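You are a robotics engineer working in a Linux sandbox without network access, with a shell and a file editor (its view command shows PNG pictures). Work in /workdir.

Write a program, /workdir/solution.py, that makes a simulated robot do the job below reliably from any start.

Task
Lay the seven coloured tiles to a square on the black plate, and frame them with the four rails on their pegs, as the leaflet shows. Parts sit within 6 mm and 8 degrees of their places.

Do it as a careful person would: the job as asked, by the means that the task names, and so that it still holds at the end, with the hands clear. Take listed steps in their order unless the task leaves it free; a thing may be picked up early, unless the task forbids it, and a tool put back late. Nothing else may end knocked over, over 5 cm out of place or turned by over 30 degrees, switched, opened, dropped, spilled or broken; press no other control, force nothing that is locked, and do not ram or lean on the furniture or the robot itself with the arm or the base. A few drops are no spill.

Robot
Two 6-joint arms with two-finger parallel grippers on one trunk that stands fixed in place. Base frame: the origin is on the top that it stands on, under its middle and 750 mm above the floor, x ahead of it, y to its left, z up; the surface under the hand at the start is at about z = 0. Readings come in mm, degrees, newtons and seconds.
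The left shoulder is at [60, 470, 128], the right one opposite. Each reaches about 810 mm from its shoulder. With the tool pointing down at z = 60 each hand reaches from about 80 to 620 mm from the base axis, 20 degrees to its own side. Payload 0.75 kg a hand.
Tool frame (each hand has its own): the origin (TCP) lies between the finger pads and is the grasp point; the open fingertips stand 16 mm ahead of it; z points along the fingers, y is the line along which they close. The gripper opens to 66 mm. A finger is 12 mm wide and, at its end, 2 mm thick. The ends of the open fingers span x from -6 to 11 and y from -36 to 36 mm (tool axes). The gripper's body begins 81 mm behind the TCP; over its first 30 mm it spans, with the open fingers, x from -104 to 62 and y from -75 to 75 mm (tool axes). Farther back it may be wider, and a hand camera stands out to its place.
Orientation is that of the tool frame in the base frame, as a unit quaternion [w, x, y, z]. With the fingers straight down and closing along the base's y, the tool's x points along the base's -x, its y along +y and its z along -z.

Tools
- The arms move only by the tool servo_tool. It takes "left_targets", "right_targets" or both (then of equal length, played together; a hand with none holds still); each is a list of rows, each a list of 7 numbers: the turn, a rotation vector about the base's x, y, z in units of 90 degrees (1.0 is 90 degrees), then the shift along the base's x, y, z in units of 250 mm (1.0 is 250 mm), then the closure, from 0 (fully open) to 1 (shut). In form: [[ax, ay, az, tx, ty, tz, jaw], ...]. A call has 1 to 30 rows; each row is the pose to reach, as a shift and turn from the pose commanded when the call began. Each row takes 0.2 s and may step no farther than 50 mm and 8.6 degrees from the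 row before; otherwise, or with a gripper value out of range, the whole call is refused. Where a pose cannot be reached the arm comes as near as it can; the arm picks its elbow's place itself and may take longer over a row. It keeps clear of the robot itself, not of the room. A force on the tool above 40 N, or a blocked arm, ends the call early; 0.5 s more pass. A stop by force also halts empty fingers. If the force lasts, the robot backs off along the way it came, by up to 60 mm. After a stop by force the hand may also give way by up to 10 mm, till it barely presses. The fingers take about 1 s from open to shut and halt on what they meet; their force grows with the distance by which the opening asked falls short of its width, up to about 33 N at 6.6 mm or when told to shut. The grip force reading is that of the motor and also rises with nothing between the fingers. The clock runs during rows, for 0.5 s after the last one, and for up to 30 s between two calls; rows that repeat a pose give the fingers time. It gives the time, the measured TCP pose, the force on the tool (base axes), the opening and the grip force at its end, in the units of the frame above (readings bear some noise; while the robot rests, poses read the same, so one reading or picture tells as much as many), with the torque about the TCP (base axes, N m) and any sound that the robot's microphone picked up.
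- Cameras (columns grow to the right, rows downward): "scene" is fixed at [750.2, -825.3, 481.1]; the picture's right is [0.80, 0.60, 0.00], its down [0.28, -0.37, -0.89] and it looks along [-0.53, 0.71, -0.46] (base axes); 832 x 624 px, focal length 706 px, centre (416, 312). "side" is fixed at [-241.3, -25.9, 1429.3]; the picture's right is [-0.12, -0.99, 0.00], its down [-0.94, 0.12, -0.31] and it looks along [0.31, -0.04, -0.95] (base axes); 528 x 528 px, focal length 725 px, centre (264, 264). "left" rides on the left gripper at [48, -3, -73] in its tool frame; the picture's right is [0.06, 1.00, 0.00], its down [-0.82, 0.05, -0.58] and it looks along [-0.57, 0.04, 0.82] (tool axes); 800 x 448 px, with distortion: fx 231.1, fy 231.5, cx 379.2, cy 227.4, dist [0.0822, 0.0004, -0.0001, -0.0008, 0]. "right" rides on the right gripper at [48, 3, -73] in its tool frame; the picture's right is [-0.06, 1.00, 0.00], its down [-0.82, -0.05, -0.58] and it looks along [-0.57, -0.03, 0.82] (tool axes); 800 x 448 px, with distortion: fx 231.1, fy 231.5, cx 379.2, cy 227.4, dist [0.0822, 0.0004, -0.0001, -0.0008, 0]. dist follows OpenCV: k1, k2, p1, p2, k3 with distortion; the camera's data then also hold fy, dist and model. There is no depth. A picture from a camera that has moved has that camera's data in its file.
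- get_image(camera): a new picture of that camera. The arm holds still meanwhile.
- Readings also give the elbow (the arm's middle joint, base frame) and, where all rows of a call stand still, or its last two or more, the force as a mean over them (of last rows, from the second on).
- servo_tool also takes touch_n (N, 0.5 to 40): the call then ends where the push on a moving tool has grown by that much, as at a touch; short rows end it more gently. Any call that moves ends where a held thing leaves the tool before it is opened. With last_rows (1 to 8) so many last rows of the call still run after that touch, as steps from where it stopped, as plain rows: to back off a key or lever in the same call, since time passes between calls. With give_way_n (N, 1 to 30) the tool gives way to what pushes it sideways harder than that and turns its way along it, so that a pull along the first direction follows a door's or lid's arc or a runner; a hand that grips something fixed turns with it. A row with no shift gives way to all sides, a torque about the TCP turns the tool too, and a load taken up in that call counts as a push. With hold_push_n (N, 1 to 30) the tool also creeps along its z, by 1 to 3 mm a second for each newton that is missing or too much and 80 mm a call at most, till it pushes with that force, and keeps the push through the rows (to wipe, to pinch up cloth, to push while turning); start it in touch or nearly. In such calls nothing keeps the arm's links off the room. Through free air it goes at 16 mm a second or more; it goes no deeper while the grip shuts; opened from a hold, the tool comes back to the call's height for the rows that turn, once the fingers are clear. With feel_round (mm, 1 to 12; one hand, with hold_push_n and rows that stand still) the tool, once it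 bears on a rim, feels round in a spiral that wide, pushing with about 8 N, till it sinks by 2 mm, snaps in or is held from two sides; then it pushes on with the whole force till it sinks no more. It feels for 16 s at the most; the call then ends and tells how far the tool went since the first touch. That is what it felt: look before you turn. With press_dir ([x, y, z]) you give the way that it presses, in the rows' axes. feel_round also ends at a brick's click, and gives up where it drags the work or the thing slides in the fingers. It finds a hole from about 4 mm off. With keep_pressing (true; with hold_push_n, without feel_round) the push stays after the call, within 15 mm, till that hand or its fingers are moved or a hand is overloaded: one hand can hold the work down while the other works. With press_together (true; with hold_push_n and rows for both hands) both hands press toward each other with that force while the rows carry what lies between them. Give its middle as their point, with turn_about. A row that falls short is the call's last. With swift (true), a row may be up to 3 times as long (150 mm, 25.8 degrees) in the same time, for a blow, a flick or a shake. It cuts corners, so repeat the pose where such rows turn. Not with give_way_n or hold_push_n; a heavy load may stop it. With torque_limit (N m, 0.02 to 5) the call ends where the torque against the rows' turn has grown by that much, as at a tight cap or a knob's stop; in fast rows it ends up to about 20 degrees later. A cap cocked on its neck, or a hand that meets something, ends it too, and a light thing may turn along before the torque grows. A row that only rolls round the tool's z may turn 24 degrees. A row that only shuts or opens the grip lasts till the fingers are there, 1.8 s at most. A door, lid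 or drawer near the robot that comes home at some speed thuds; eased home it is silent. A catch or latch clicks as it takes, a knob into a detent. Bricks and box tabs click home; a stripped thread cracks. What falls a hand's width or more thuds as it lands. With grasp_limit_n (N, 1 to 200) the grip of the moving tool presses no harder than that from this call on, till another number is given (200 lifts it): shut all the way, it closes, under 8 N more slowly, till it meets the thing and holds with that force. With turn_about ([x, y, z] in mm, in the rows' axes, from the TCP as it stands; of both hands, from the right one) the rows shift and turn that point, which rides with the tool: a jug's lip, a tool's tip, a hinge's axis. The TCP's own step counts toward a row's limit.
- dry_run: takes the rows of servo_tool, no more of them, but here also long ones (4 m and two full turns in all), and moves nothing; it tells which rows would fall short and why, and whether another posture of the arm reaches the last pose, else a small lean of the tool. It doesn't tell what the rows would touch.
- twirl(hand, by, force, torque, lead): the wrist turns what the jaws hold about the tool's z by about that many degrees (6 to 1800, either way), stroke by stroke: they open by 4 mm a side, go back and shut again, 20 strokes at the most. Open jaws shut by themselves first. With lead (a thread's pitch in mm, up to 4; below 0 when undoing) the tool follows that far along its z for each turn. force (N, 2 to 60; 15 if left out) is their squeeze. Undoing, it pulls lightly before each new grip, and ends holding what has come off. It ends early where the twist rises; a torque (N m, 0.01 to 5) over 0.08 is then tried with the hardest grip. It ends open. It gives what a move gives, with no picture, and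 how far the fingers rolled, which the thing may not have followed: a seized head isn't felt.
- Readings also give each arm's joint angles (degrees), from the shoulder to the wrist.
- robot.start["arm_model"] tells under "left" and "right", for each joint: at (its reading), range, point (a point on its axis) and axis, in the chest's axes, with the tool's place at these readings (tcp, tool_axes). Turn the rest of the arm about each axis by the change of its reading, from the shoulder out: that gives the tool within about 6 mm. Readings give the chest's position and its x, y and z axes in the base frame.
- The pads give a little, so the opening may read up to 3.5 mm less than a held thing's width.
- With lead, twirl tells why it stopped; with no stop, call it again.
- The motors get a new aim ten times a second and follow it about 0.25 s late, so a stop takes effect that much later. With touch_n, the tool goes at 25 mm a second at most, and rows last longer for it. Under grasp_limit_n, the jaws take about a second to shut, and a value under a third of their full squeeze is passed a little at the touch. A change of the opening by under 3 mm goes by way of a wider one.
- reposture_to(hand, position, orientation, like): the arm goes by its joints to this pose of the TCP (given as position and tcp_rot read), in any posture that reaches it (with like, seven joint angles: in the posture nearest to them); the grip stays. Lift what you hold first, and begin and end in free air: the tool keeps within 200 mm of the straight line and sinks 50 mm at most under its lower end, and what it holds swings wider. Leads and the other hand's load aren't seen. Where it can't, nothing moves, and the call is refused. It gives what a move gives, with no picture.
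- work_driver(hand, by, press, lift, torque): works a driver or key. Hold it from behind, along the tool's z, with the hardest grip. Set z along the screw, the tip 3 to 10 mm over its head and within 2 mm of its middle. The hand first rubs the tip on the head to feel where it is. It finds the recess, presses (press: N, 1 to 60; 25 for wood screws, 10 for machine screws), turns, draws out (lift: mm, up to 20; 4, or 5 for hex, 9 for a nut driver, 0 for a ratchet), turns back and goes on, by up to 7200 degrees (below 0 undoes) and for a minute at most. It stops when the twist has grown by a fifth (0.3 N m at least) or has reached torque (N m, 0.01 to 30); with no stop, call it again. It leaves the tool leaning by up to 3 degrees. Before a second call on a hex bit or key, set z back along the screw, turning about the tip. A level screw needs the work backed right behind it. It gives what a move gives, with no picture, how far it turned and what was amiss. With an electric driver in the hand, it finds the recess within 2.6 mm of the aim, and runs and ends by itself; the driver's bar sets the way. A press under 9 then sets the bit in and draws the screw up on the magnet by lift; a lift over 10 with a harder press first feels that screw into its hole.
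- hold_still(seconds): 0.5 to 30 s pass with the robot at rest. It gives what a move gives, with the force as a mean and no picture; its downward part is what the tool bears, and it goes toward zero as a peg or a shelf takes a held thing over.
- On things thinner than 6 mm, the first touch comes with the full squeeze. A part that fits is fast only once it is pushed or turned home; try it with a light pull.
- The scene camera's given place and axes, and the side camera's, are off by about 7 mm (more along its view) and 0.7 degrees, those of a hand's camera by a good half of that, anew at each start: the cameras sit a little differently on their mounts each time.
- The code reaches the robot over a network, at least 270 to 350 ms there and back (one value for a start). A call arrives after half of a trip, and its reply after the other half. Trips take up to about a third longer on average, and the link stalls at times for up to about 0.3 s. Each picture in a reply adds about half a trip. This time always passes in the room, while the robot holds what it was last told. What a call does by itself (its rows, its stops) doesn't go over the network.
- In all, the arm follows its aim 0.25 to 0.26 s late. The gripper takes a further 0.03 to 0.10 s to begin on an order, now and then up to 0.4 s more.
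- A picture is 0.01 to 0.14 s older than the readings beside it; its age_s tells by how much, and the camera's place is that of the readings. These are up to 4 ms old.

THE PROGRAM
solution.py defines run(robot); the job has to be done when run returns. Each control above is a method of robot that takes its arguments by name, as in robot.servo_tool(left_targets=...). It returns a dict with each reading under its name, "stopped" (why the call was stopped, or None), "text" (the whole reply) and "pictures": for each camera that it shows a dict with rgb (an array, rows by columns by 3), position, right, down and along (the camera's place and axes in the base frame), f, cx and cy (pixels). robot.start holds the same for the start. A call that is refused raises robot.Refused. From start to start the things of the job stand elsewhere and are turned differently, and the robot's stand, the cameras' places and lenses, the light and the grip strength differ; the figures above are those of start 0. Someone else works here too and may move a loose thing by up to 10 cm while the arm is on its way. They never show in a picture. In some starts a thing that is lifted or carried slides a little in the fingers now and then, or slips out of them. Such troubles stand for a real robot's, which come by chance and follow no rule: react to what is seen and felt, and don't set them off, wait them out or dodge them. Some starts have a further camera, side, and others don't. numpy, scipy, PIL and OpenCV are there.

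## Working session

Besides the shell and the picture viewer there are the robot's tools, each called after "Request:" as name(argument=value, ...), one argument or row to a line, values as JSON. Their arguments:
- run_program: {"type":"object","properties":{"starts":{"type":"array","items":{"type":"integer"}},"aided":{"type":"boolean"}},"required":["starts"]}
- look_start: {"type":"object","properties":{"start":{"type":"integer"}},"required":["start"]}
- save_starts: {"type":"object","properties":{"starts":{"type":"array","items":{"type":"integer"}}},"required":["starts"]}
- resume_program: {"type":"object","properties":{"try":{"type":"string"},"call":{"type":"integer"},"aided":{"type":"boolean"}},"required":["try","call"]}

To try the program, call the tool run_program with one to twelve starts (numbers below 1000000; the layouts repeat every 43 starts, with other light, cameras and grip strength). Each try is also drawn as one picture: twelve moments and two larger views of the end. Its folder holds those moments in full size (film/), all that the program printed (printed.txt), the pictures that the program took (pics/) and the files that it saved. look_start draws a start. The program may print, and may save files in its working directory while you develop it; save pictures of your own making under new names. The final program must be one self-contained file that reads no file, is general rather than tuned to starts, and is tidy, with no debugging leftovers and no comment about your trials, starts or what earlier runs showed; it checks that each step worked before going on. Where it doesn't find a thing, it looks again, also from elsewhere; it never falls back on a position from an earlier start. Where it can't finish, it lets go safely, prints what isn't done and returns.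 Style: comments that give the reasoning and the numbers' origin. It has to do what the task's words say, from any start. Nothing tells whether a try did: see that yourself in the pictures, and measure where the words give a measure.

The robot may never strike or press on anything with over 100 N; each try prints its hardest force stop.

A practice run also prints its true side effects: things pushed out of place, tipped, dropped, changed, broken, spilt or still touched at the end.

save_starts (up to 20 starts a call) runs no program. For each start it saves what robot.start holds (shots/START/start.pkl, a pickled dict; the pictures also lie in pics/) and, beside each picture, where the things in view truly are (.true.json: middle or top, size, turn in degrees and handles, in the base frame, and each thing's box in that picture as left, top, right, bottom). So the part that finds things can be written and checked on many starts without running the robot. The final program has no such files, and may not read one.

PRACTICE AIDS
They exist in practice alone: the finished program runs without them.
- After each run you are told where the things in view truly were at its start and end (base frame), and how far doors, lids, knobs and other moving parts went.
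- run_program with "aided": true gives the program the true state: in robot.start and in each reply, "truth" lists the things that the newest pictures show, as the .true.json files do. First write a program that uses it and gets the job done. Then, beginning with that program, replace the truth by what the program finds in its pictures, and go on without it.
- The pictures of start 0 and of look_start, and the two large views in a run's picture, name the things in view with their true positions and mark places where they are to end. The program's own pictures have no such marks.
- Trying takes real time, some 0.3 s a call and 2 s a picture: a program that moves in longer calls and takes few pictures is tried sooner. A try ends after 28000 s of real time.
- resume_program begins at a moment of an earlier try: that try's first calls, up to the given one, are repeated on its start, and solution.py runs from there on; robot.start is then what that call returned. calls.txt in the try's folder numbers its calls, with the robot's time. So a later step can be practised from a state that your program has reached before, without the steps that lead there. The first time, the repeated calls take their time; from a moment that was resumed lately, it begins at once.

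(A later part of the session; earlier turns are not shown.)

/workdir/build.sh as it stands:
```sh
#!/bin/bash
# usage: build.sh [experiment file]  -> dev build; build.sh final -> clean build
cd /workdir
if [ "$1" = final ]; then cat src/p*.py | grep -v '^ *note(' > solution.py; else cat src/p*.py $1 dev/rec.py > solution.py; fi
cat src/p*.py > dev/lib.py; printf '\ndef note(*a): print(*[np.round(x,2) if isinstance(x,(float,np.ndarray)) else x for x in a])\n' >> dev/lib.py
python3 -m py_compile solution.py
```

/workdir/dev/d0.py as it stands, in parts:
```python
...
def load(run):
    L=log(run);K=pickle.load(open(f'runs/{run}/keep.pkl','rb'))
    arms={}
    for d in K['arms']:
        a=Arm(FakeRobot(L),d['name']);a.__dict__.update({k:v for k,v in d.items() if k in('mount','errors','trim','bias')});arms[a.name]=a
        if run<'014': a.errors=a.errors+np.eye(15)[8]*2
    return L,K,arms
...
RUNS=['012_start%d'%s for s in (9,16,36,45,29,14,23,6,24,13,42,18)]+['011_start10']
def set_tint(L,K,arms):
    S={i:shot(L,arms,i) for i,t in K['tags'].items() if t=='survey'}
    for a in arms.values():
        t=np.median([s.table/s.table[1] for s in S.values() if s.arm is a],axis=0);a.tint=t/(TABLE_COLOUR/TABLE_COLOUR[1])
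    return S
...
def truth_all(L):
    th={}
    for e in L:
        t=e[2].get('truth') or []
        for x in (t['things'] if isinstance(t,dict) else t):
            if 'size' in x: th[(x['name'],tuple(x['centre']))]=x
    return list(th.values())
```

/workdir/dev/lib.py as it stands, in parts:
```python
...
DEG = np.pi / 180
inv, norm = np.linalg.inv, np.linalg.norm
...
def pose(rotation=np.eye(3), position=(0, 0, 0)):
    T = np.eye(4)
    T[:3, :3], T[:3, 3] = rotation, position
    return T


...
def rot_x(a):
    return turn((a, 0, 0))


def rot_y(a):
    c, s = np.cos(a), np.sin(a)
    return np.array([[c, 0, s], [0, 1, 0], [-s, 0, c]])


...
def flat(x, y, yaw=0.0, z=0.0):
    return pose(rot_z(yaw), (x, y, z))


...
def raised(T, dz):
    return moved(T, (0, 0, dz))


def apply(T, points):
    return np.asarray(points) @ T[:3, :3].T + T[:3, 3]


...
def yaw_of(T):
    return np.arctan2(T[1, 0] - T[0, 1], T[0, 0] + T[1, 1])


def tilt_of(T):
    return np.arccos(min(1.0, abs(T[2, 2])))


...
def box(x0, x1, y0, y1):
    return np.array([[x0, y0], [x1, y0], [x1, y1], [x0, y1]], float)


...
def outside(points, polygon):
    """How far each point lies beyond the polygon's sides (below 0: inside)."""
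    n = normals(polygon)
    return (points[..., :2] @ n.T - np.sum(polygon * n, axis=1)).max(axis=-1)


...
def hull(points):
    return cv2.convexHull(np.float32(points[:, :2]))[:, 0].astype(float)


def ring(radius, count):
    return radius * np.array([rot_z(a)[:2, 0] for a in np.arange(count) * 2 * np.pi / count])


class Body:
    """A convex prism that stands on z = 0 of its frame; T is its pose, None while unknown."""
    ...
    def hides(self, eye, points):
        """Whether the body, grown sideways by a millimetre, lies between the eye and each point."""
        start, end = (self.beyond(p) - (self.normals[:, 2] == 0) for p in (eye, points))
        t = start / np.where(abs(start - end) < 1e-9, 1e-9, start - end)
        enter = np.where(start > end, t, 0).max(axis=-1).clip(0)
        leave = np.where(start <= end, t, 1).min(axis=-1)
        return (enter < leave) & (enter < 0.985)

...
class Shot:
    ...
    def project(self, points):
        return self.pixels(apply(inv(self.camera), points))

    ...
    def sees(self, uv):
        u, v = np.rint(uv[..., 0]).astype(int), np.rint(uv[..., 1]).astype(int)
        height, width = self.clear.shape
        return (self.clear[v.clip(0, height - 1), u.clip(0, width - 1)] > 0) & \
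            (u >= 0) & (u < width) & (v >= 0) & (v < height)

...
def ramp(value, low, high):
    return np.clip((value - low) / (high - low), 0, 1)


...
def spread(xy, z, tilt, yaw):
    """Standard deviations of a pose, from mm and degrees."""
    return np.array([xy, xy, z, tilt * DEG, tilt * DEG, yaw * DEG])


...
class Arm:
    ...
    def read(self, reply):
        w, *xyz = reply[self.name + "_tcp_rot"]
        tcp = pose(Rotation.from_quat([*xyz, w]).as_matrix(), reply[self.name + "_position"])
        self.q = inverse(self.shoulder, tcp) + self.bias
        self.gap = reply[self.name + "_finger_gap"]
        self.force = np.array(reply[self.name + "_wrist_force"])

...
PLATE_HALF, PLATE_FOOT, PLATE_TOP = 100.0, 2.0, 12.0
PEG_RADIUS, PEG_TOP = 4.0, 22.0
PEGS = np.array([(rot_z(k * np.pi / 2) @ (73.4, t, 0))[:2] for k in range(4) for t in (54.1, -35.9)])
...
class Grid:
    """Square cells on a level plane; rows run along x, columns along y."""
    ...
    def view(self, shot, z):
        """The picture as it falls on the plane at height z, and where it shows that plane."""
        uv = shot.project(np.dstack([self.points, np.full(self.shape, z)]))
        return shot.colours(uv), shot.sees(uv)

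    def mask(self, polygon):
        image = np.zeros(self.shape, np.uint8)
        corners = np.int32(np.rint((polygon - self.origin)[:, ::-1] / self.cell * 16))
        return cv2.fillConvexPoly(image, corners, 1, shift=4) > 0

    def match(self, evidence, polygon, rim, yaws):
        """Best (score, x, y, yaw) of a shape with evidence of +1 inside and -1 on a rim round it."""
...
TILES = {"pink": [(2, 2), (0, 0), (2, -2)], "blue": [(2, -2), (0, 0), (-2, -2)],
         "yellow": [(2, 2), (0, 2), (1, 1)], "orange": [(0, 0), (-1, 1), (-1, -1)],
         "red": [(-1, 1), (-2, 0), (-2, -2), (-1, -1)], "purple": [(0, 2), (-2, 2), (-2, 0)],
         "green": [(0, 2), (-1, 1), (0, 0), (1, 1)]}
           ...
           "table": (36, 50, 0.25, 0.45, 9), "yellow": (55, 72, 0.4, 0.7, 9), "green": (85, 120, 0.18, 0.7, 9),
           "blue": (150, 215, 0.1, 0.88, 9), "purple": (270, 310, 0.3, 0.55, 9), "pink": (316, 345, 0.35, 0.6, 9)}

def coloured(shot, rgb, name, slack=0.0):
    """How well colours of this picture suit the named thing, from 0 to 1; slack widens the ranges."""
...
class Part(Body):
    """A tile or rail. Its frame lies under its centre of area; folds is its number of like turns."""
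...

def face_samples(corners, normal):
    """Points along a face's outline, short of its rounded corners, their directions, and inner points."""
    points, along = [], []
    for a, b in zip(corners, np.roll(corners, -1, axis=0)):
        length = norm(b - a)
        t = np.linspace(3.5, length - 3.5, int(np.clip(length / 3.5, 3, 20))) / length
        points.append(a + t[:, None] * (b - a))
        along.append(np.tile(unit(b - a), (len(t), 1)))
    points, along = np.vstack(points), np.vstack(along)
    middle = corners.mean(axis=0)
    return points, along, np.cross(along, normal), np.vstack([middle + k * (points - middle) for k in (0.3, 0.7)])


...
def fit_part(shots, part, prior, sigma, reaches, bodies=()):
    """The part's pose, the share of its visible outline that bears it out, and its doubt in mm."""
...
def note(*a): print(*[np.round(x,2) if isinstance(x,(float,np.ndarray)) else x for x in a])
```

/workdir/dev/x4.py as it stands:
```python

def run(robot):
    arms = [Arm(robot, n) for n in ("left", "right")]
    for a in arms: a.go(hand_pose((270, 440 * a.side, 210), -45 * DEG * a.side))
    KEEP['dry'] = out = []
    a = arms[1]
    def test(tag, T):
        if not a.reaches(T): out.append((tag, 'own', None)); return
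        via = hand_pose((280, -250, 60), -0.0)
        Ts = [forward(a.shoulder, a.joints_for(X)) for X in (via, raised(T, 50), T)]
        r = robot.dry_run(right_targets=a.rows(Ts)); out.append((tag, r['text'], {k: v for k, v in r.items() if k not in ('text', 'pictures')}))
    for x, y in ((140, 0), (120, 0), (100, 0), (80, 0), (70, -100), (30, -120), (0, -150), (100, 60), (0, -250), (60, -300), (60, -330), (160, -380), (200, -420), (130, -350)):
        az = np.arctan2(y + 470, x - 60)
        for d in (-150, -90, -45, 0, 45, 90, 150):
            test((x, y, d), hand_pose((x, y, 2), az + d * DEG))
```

View /workdir/v/a.png

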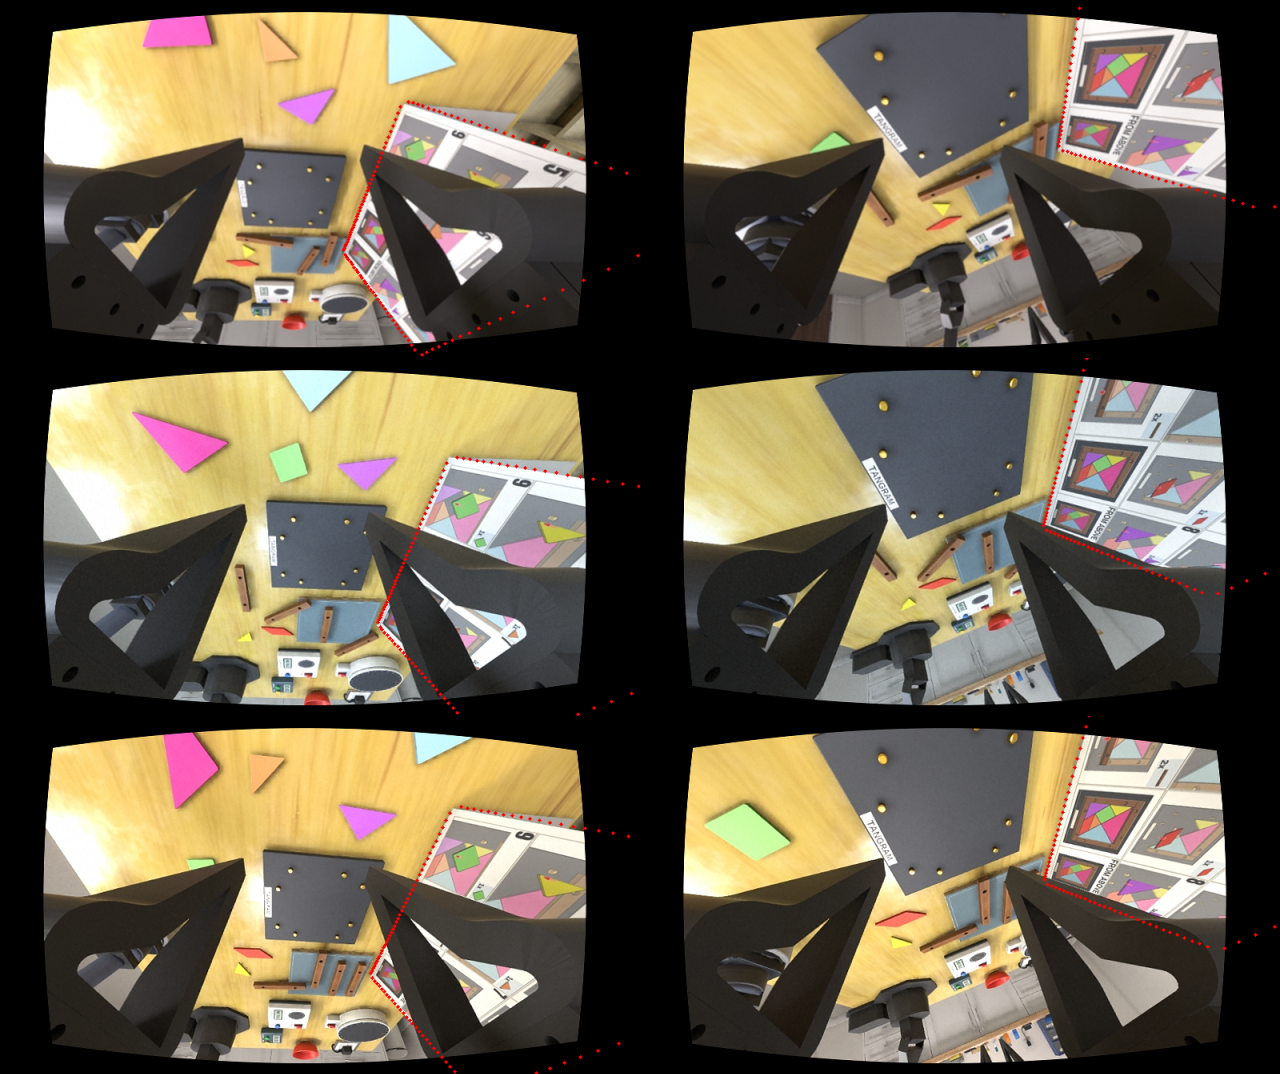

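```bash
cd /workdir && cat > src/p6_scene.py <<'EOF'


# ----------------------------------------------------------------- the scene

LEAFLET_HALF, LEAFLET_LENGTH, LEAFLET_LEAN = 211.0, 300.0, 28 * DEG     # an A3 sheet on a stand
BOARD_TOP = 10.0


class Scene:
    """What lies where on the table, as far as the pictures have shown it."""

    def __init__(self):
        self.plate = Body(box(-1, 1, -1, 1) * PLATE_HALF, PLATE_TOP)
        self.pegs = [Body(ring(PEG_RADIUS + 0.2, 8), PEG_TOP) for _ in PEGS]
        self.board = Body(box(-95, 95, -100, 100), BOARD_TOP)
        ridge = LEAFLET_LENGTH * np.array([np.sin(LEAFLET_LEAN), np.cos(LEAFLET_LEAN)])
        self.leaflet = Body(np.array([(0, 0), (210, 0), ridge]), 2 * LEAFLET_HALF)      # lies on its side
        self.tiles = {name: Part(name) for name in TILES}
        self.rails = [Part("rail") for _ in range(4)]
        self.parts = [*self.tiles.values(), *self.rails]
        self.grid = Grid(-60, 680, -520, 520, 2.5)
        self.bare = np.zeros(self.grid.shape, bool)       # cells that have shown the bare table

    def set_plate(self, T):
        self.plate.T = T
        for peg, place in zip(self.pegs, PEGS):
            peg.T = T @ flat(*place)

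    def low_things(self, *but):
        return [b for b in (self.plate, self.board, *self.pegs, *self.parts) if b.T is not None and b not in but]

    def floor_at(self, point):
        """Height of the plate, board or table under a point."""
        return max([b.height for b in (self.plate, self.board)
                    if b.T is not None and outside(point, b.footprint) < 0], default=0.0)

    def find_leaflet(self, shots):
        """Slide the sheet's outline about behind the plate until white paper ends just there."""
        papers = []
        for shot in shots:
            rgb = np.float32(shot.rgb / shot.arm.tint)
            top = rgb.max(axis=2)
            papers.append(ramp(np.ptp(rgb, axis=2) / (top + 1), 0.25, 0.15) * ramp(top, 110, 150))

        def border(inset):
            half = LEAFLET_HALF - inset
            face = [(0, y, inset) for y in np.linspace(-200, 200, 40)] + \
                [(0, y, z) for y in (-half, half) for z in np.linspace(10, 230, 30)]
            return np.array(face) @ rot_y(LEAFLET_LEAN).T

        inner, outer = (np.vstack([border(sign * d) for d in (2, 5, 10)]) for sign in (1, -1))

        def contrast(x):
            total = 0
            for shot, paper in zip(shots, papers):
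                a, b = (shot.project(apply(self.plate.T @ flat(*x), p)) for p in (inner, outer))
                both = shot.sees(a) & shot.sees(b)
                total += paper[tuple(np.int32(a[both] + 0.5).T[::-1])].sum()
                total -= paper[tuple(np.int32(b[both] + 0.5).T[::-1])].sum()
            return total

        x = np.array([PLATE_HALF + 70, 0.0, 0.0])
        for ranges in ((70, 200, 20 * DEG), (30, 100, 6 * DEG), (8, 12, 2 * DEG)):
            for step in np.diag(ranges):
                x = max((x + k * step for k in np.linspace(-1, 1, 41)), key=contrast)
        note("leaflet", x, float(contrast(x)))
        if contrast(x) > 100:
            self.leaflet.T = self.plate.T @ flat(*x) @ pose(rot_x(np.pi / 2), (0, LEAFLET_HALF, 0))

    def views(self, shots, grid, z):
        """Each picture as it falls on the plane at height z, with a weight for each cell."""
        points = np.dstack([grid.points, np.full(grid.shape, z)])
        result = []
        for shot in shots:
            rgb, seen = grid.view(shot, z)
            eye = shot.camera[:3, 3]
            if self.leaflet.T is not None:
                seen &= ~self.leaflet.hides(eye, points)
            glare = ramp(rgb.min(axis=-1), 190, 235)
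            result.append((shot, rgb, seen * (1.02 - glare) * ramp(norm(points - eye, axis=-1), 520, 200) ** 2))
        return result

    @staticmethod
    def evidence(views, name):
        """From -1 to 1 for each cell, whether it has the named colour; 0 where no picture tells."""
        votes = sum(weight * (2 * coloured(shot, rgb, name) - 1) for shot, rgb, weight in views)
        return votes / (sum(weight for _, _, weight in views) + 0.01)

    def survey(self, shots):
        """Find the board, the bare table and all parts that are still unknown."""
        low, high = self.views(shots, self.grid, 4), self.views(shots, self.grid, 16)
        self.bare |= self.evidence(low, "table") > 0.3
        if self.board.T is None:
            middle = self.views(shots, self.grid, BOARD_TOP)
            evidence = np.maximum(self.evidence(middle, "board"), -0.5 - 0.5 * self.evidence(middle, "table"))
            evidence[self.grid.mask(self.plate.footprint)] = -1
            score, x, y, yaw = self.grid.match(evidence, self.board.outline, 10, np.arange(-90, 90, 2) * DEG)
            note("board", float(score), x, y, yaw / DEG)
            self.board.T = flat(x, y, yaw) if score > 0.3 else None
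        for part in self.parts * 2:         # twice, since a part that lies on another helps to explain it
            if part.T is None:
                self.spot(part, high if part.is_rail else low, self.grid)

    def spot(self, part, views, grid):
        """Match the part's shape to its colour's patches, and keep the first whose outline fits."""
        evidence = self.evidence(views, part.name)
        for other in self.parts:
            if other is not part and other.T is not None:
                evidence[grid.mask(other.footprint)] = -1 if other.name == part.name else 0
        yaws = np.arange(0, 360 / part.folds, 3 if part.is_rail else 8) * DEG
        for _ in range(3):
            score, x, y, yaw = grid.match(evidence, part.outline, 6, yaws)
            if score < 0.2:
                break
            guess = flat(x, y, yaw, self.floor_at(np.array([x, y])))
            shots = sorted((shot for shot, _, _ in views),
                           key=lambda shot: -np.mean(shot.sees(shot.project(apply(guess, part.corners))))
                           / norm(shot.camera[:3, 3] - guess[:3, 3]) ** 2)[:3]
            if self.measure(part, shots, part.attitudes(guess), (9, 6, 4, 2, 2)):
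                note("spot", part.name, float(score), part.middle, tilt_of(part.T) / DEG)
                return True
            evidence[grid.mask(hull(apply(guess, part.corners)))] = -1
        return False

    def measure(self, part, shots, guesses, reaches):
        """Fit a part that lies somewhere, and keep its pose if the pictures bear it out."""
        loose = spread(5, 5, 6, 6) if part.is_rail else spread(5, 3, 3, 6)
        fits = [fit_part(shots, part, guess, loose, reaches, self.parts) for guess in guesses]
        T, support, doubt = max(fits, key=lambda fit: fit[1] - 0.1 * tilt_of(fit[0]))
        # Most parts lie flat on something of known height, which settles three of the six unknowns.
        x, y, z = T[:3, 3]
        floor = self.floor_at(T[:2, 3])
        if tilt_of(T) < 7 * DEG and abs(z - floor) < 3.5:
            fit = fit_part(shots, part, flat(x, y, yaw_of(T), floor), spread(3, 0.8, 0.2, 3), (3, 2), self.parts)
            if fit[1] > support - 0.1:
                T, support, doubt = fit
        note("  measure", part.name, T[:3, 3], yaw_of(T) / DEG, "tilt", tilt_of(T) / DEG, float(support), float(doubt))
        if support > 0.5 and doubt < 4:
            part.T = T if T[2, 2] >= 0 else T @ pose(rot_x(np.pi), (0, 0, part.height))
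            return True
        return False
EOF
python3 - <<'EOF'
p='/workdir/src/p5_parts.py';s=open(p).read()
s=s.replace('''"pink": (316, 345, 0.35, 0.6, 9)}''','''"pink": (316, 345, 0.35, 0.6, 9),
           "board": (160, 215, 0.1, 0.4, 0.9)}''')
s=s.replace('''

def face_samples''','''
    def attitudes(self, T):
        """Ways in which the part may lie about T: a rail also on its side or on an edge."""
        middle = flat(0, 0, 0, self.height / 2)
        rolls = (0, 35, -35, 90) if self.is_rail else (0,)
        return [raised(T @ middle @ pose(rot_x(r * DEG)) @ inv(middle), 3.0 * (r != 0)) for r in rolls]


def face_samples''',1)
open(p,'w').write(s)
EOF
./build.sh dev/x4.py
cat > dev/d11.py <<'EOF'
from d0 import *
import lib,time
verbose=len(sys.argv)>1
for run in (['012_start'+sys.argv[1]] if verbose else RUNS[:11]+RUNS[12:]):
    if not verbose: lib.note=lambda *a: print(*[np.round(x,2) if isinstance(x,(float,np.ndarray)) else x for x in a],end=' | ') if a[0] in('leaflet','board') else None
    L,K,arms=load(run);S=set_tint(L,K,arms);t=time.time()
    sc=Scene();sc.set_plate(K['plate']);shots=list(S.values());sc.find_leaflet(shots);sc.survey(shots)
    th=[x for x in L[0][2]['truth']] if isinstance(L[0][2].get('truth'),list) else []
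    th=[x for x in truth_all(L[:35]) if 'tile' in x['name'] or x['name']=='frame rail']
    off=K['plate'][:2,3]-[x for x in truth_all(L) if x['name']=='frame plate'][0]['centre'][:2]
    o=[]
    for p in sc.parts:
        if p.T is None: o.append(p.name+' MISSING');continue
        m=apply(p.T,(0,0,p.height/2))-np.r_[off,0];x=min(th,key=lambda x:norm(m-x['centre']))
        d=m-x['centre']
        if abs(d[2])>1.5 or abs(tilt_of(p.T)/DEG-x['tilt'])>3 or norm(d[:2])>(4 if p.is_rail else 14): o.append(f"{p.name} {d} tilt {tilt_of(p.T)/DEG:.0f}/{x['tilt']}")
    print(run,'%.1fs'%(time.time()-t),'\n   ',*o)
EOF
python3 dev/d11.py
```

```text
leaflet [173.5  -20.6   -0.01] 701.03 | board 0.71 335.0 -212.5 -90.0 | 012_start9 6.8s 
    pink [ 18.68 -14.65   1.77] tilt 0/0 blue [ -5.94 -18.36   0.16] tilt 0/0 orange MISSING red [2.02 1.37 2.2 ] tilt 3/0 purple [3.58 4.12 5.64] tilt 6/0 rail [-0.94 -0.59  3.74] tilt 3/0 rail [0.38 1.03 1.93] tilt 7/7
leaflet [175.5  -30.    -0.01] 620.7 | board 0.78 380.0 -160.0 -90.0 | 012_start16 5.7s 
    pink [ -5.8  -12.95  -0.95] tilt 0/0 blue [ -1.72 -17.02  -0.92] tilt 0/0 rail [ 0.21  2.08 -2.88] tilt 7/7
leaflet [178.6  -26.2    0.02] 881.66 | board 0.69 390.0 -157.5 -90.0 | 012_start36 5.7s 
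    pink [15.76 -6.9  -0.95] tilt 0/0 blue [ -7.5  -16.97  -1.07] tilt 0/0
leaflet [168.  -15.6  -0. ] 590.15 | board 0.69 387.5 -200.0 -90.0 | 012_start45 5.7s 
    pink [-17.71  -9.03  -2.16] tilt 0/0 blue [-15.78 -11.68  -2.01] tilt 3/0 orange [-7.92 -2.89  4.23] tilt 4/0 red [-0.43  0.09 -1.67] tilt 0/0 rail [  8.91   2.5  -10.05] tilt 42/36
leaflet [179.4  -13.8   -0.01] 746.97 | board 0.73 385.0 -162.5 -90.0 | 012_start29 5.7s 
    pink [ -9.58 -12.65  -0.91] tilt 0/0 blue [ 4.51 15.3  -1.28] tilt 0/0 orange [-4.65 -5.66 -0.61] tilt 0/9
leaflet [167.4 -18.8  -0. ] 644.2 | board 0.75 392.5 -202.5 -90.0 | 012_start14 5.7s 
    pink [-20.31   6.52  -1.1 ] tilt 0/0 blue [-13.71  15.73  -1.69] tilt 0/0 rail [ 2.26  2.52 -2.24] tilt 11/4
leaflet [172.3 -16.2   0. ] 711.28 | board 0.77 387.5 -205.0 -90.0 | 012_start23 5.8s 
    pink [  6.23 -17.87  -0.94] tilt 0/0 blue [-15.6  -11.84   0.03] tilt 0/0 orange [ 7.26 -7.86  1.87] tilt 4/0 rail [3.58 1.61 2.34] tilt 19/21 rail [5.09 1.11 1.44] tilt 0/0 rail [-3.56  0.91  3.5 ] tilt 8/8
leaflet [175.9  -14.6   -0.02] 682.18 | board 0.71 382.5 -160.0 -90.0 | 012_start6 5.7s 
    pink [ 6.75 18.5  -0.31] tilt 0/0 blue [-17.53  -8.03  -0.73] tilt 0/0 yellow [-8.19  4.49 -1.97] tilt 4/0 green [ 0.37  0.78 -1.82] tilt 0/0
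leaflet [171.6  -19.4   -0.01] 852.93 | board 0.72 340.0 -152.5 84.0 | 012_start24 5.8s 
    pink [ -1.86 -17.89   0.29] tilt 2/0 blue [16.6   8.5   0.25] tilt 0/0 rail [ 1.9  -0.03 -0.52] tilt 14/0 rail [1.6  1.3  0.47] tilt 86/90
leaflet [179.7  -8.8  -0. ] 1034.82 | board 0.74 337.5 -312.5 -90.0 | 012_start13 5.7s 
    pink [16.95 -4.29  0.24] tilt 0/0 blue [-5.93 17.34  0.26] tilt 0/0 red [ 1.1  -1.64 -1.79] tilt 7/0 rail [ 1.37  1.06 -1.74] tilt 41/39
leaflet [169.6  -17.6   -0.01] 658.18 | board 0.73 390.0 -157.5 -90.0 | 012_start42 5.7s 
    pink [-10.37 -13.89  -0.44] tilt 0/0 blue [ 9.22 10.91 -1.68] tilt 1/0 yellow [-5.79 -2.75  4.01] tilt 3/0 red [1.97 0.2  3.62] tilt 3/0 rail [4.45 0.52 1.14] tilt 43/0 rail [-4.33 -2.21  5.31] tilt 1/4Traceback (most recent call last):
  File "/workdir/dev/d11.py", line 6, in <module>
    L,K,arms=load(run);S=set_tint(L,K,arms);t=time.time()
                         ~~~~~~~~^^^^^^^^^^
  File "/workdir/dev/d0.py", line 20, in set_tint
    S={i:shot(L,arms,i) for i,t in K['tags'].items() if t=='survey'}
                                   ~^^^^^^^^
KeyError: 'tags'
```

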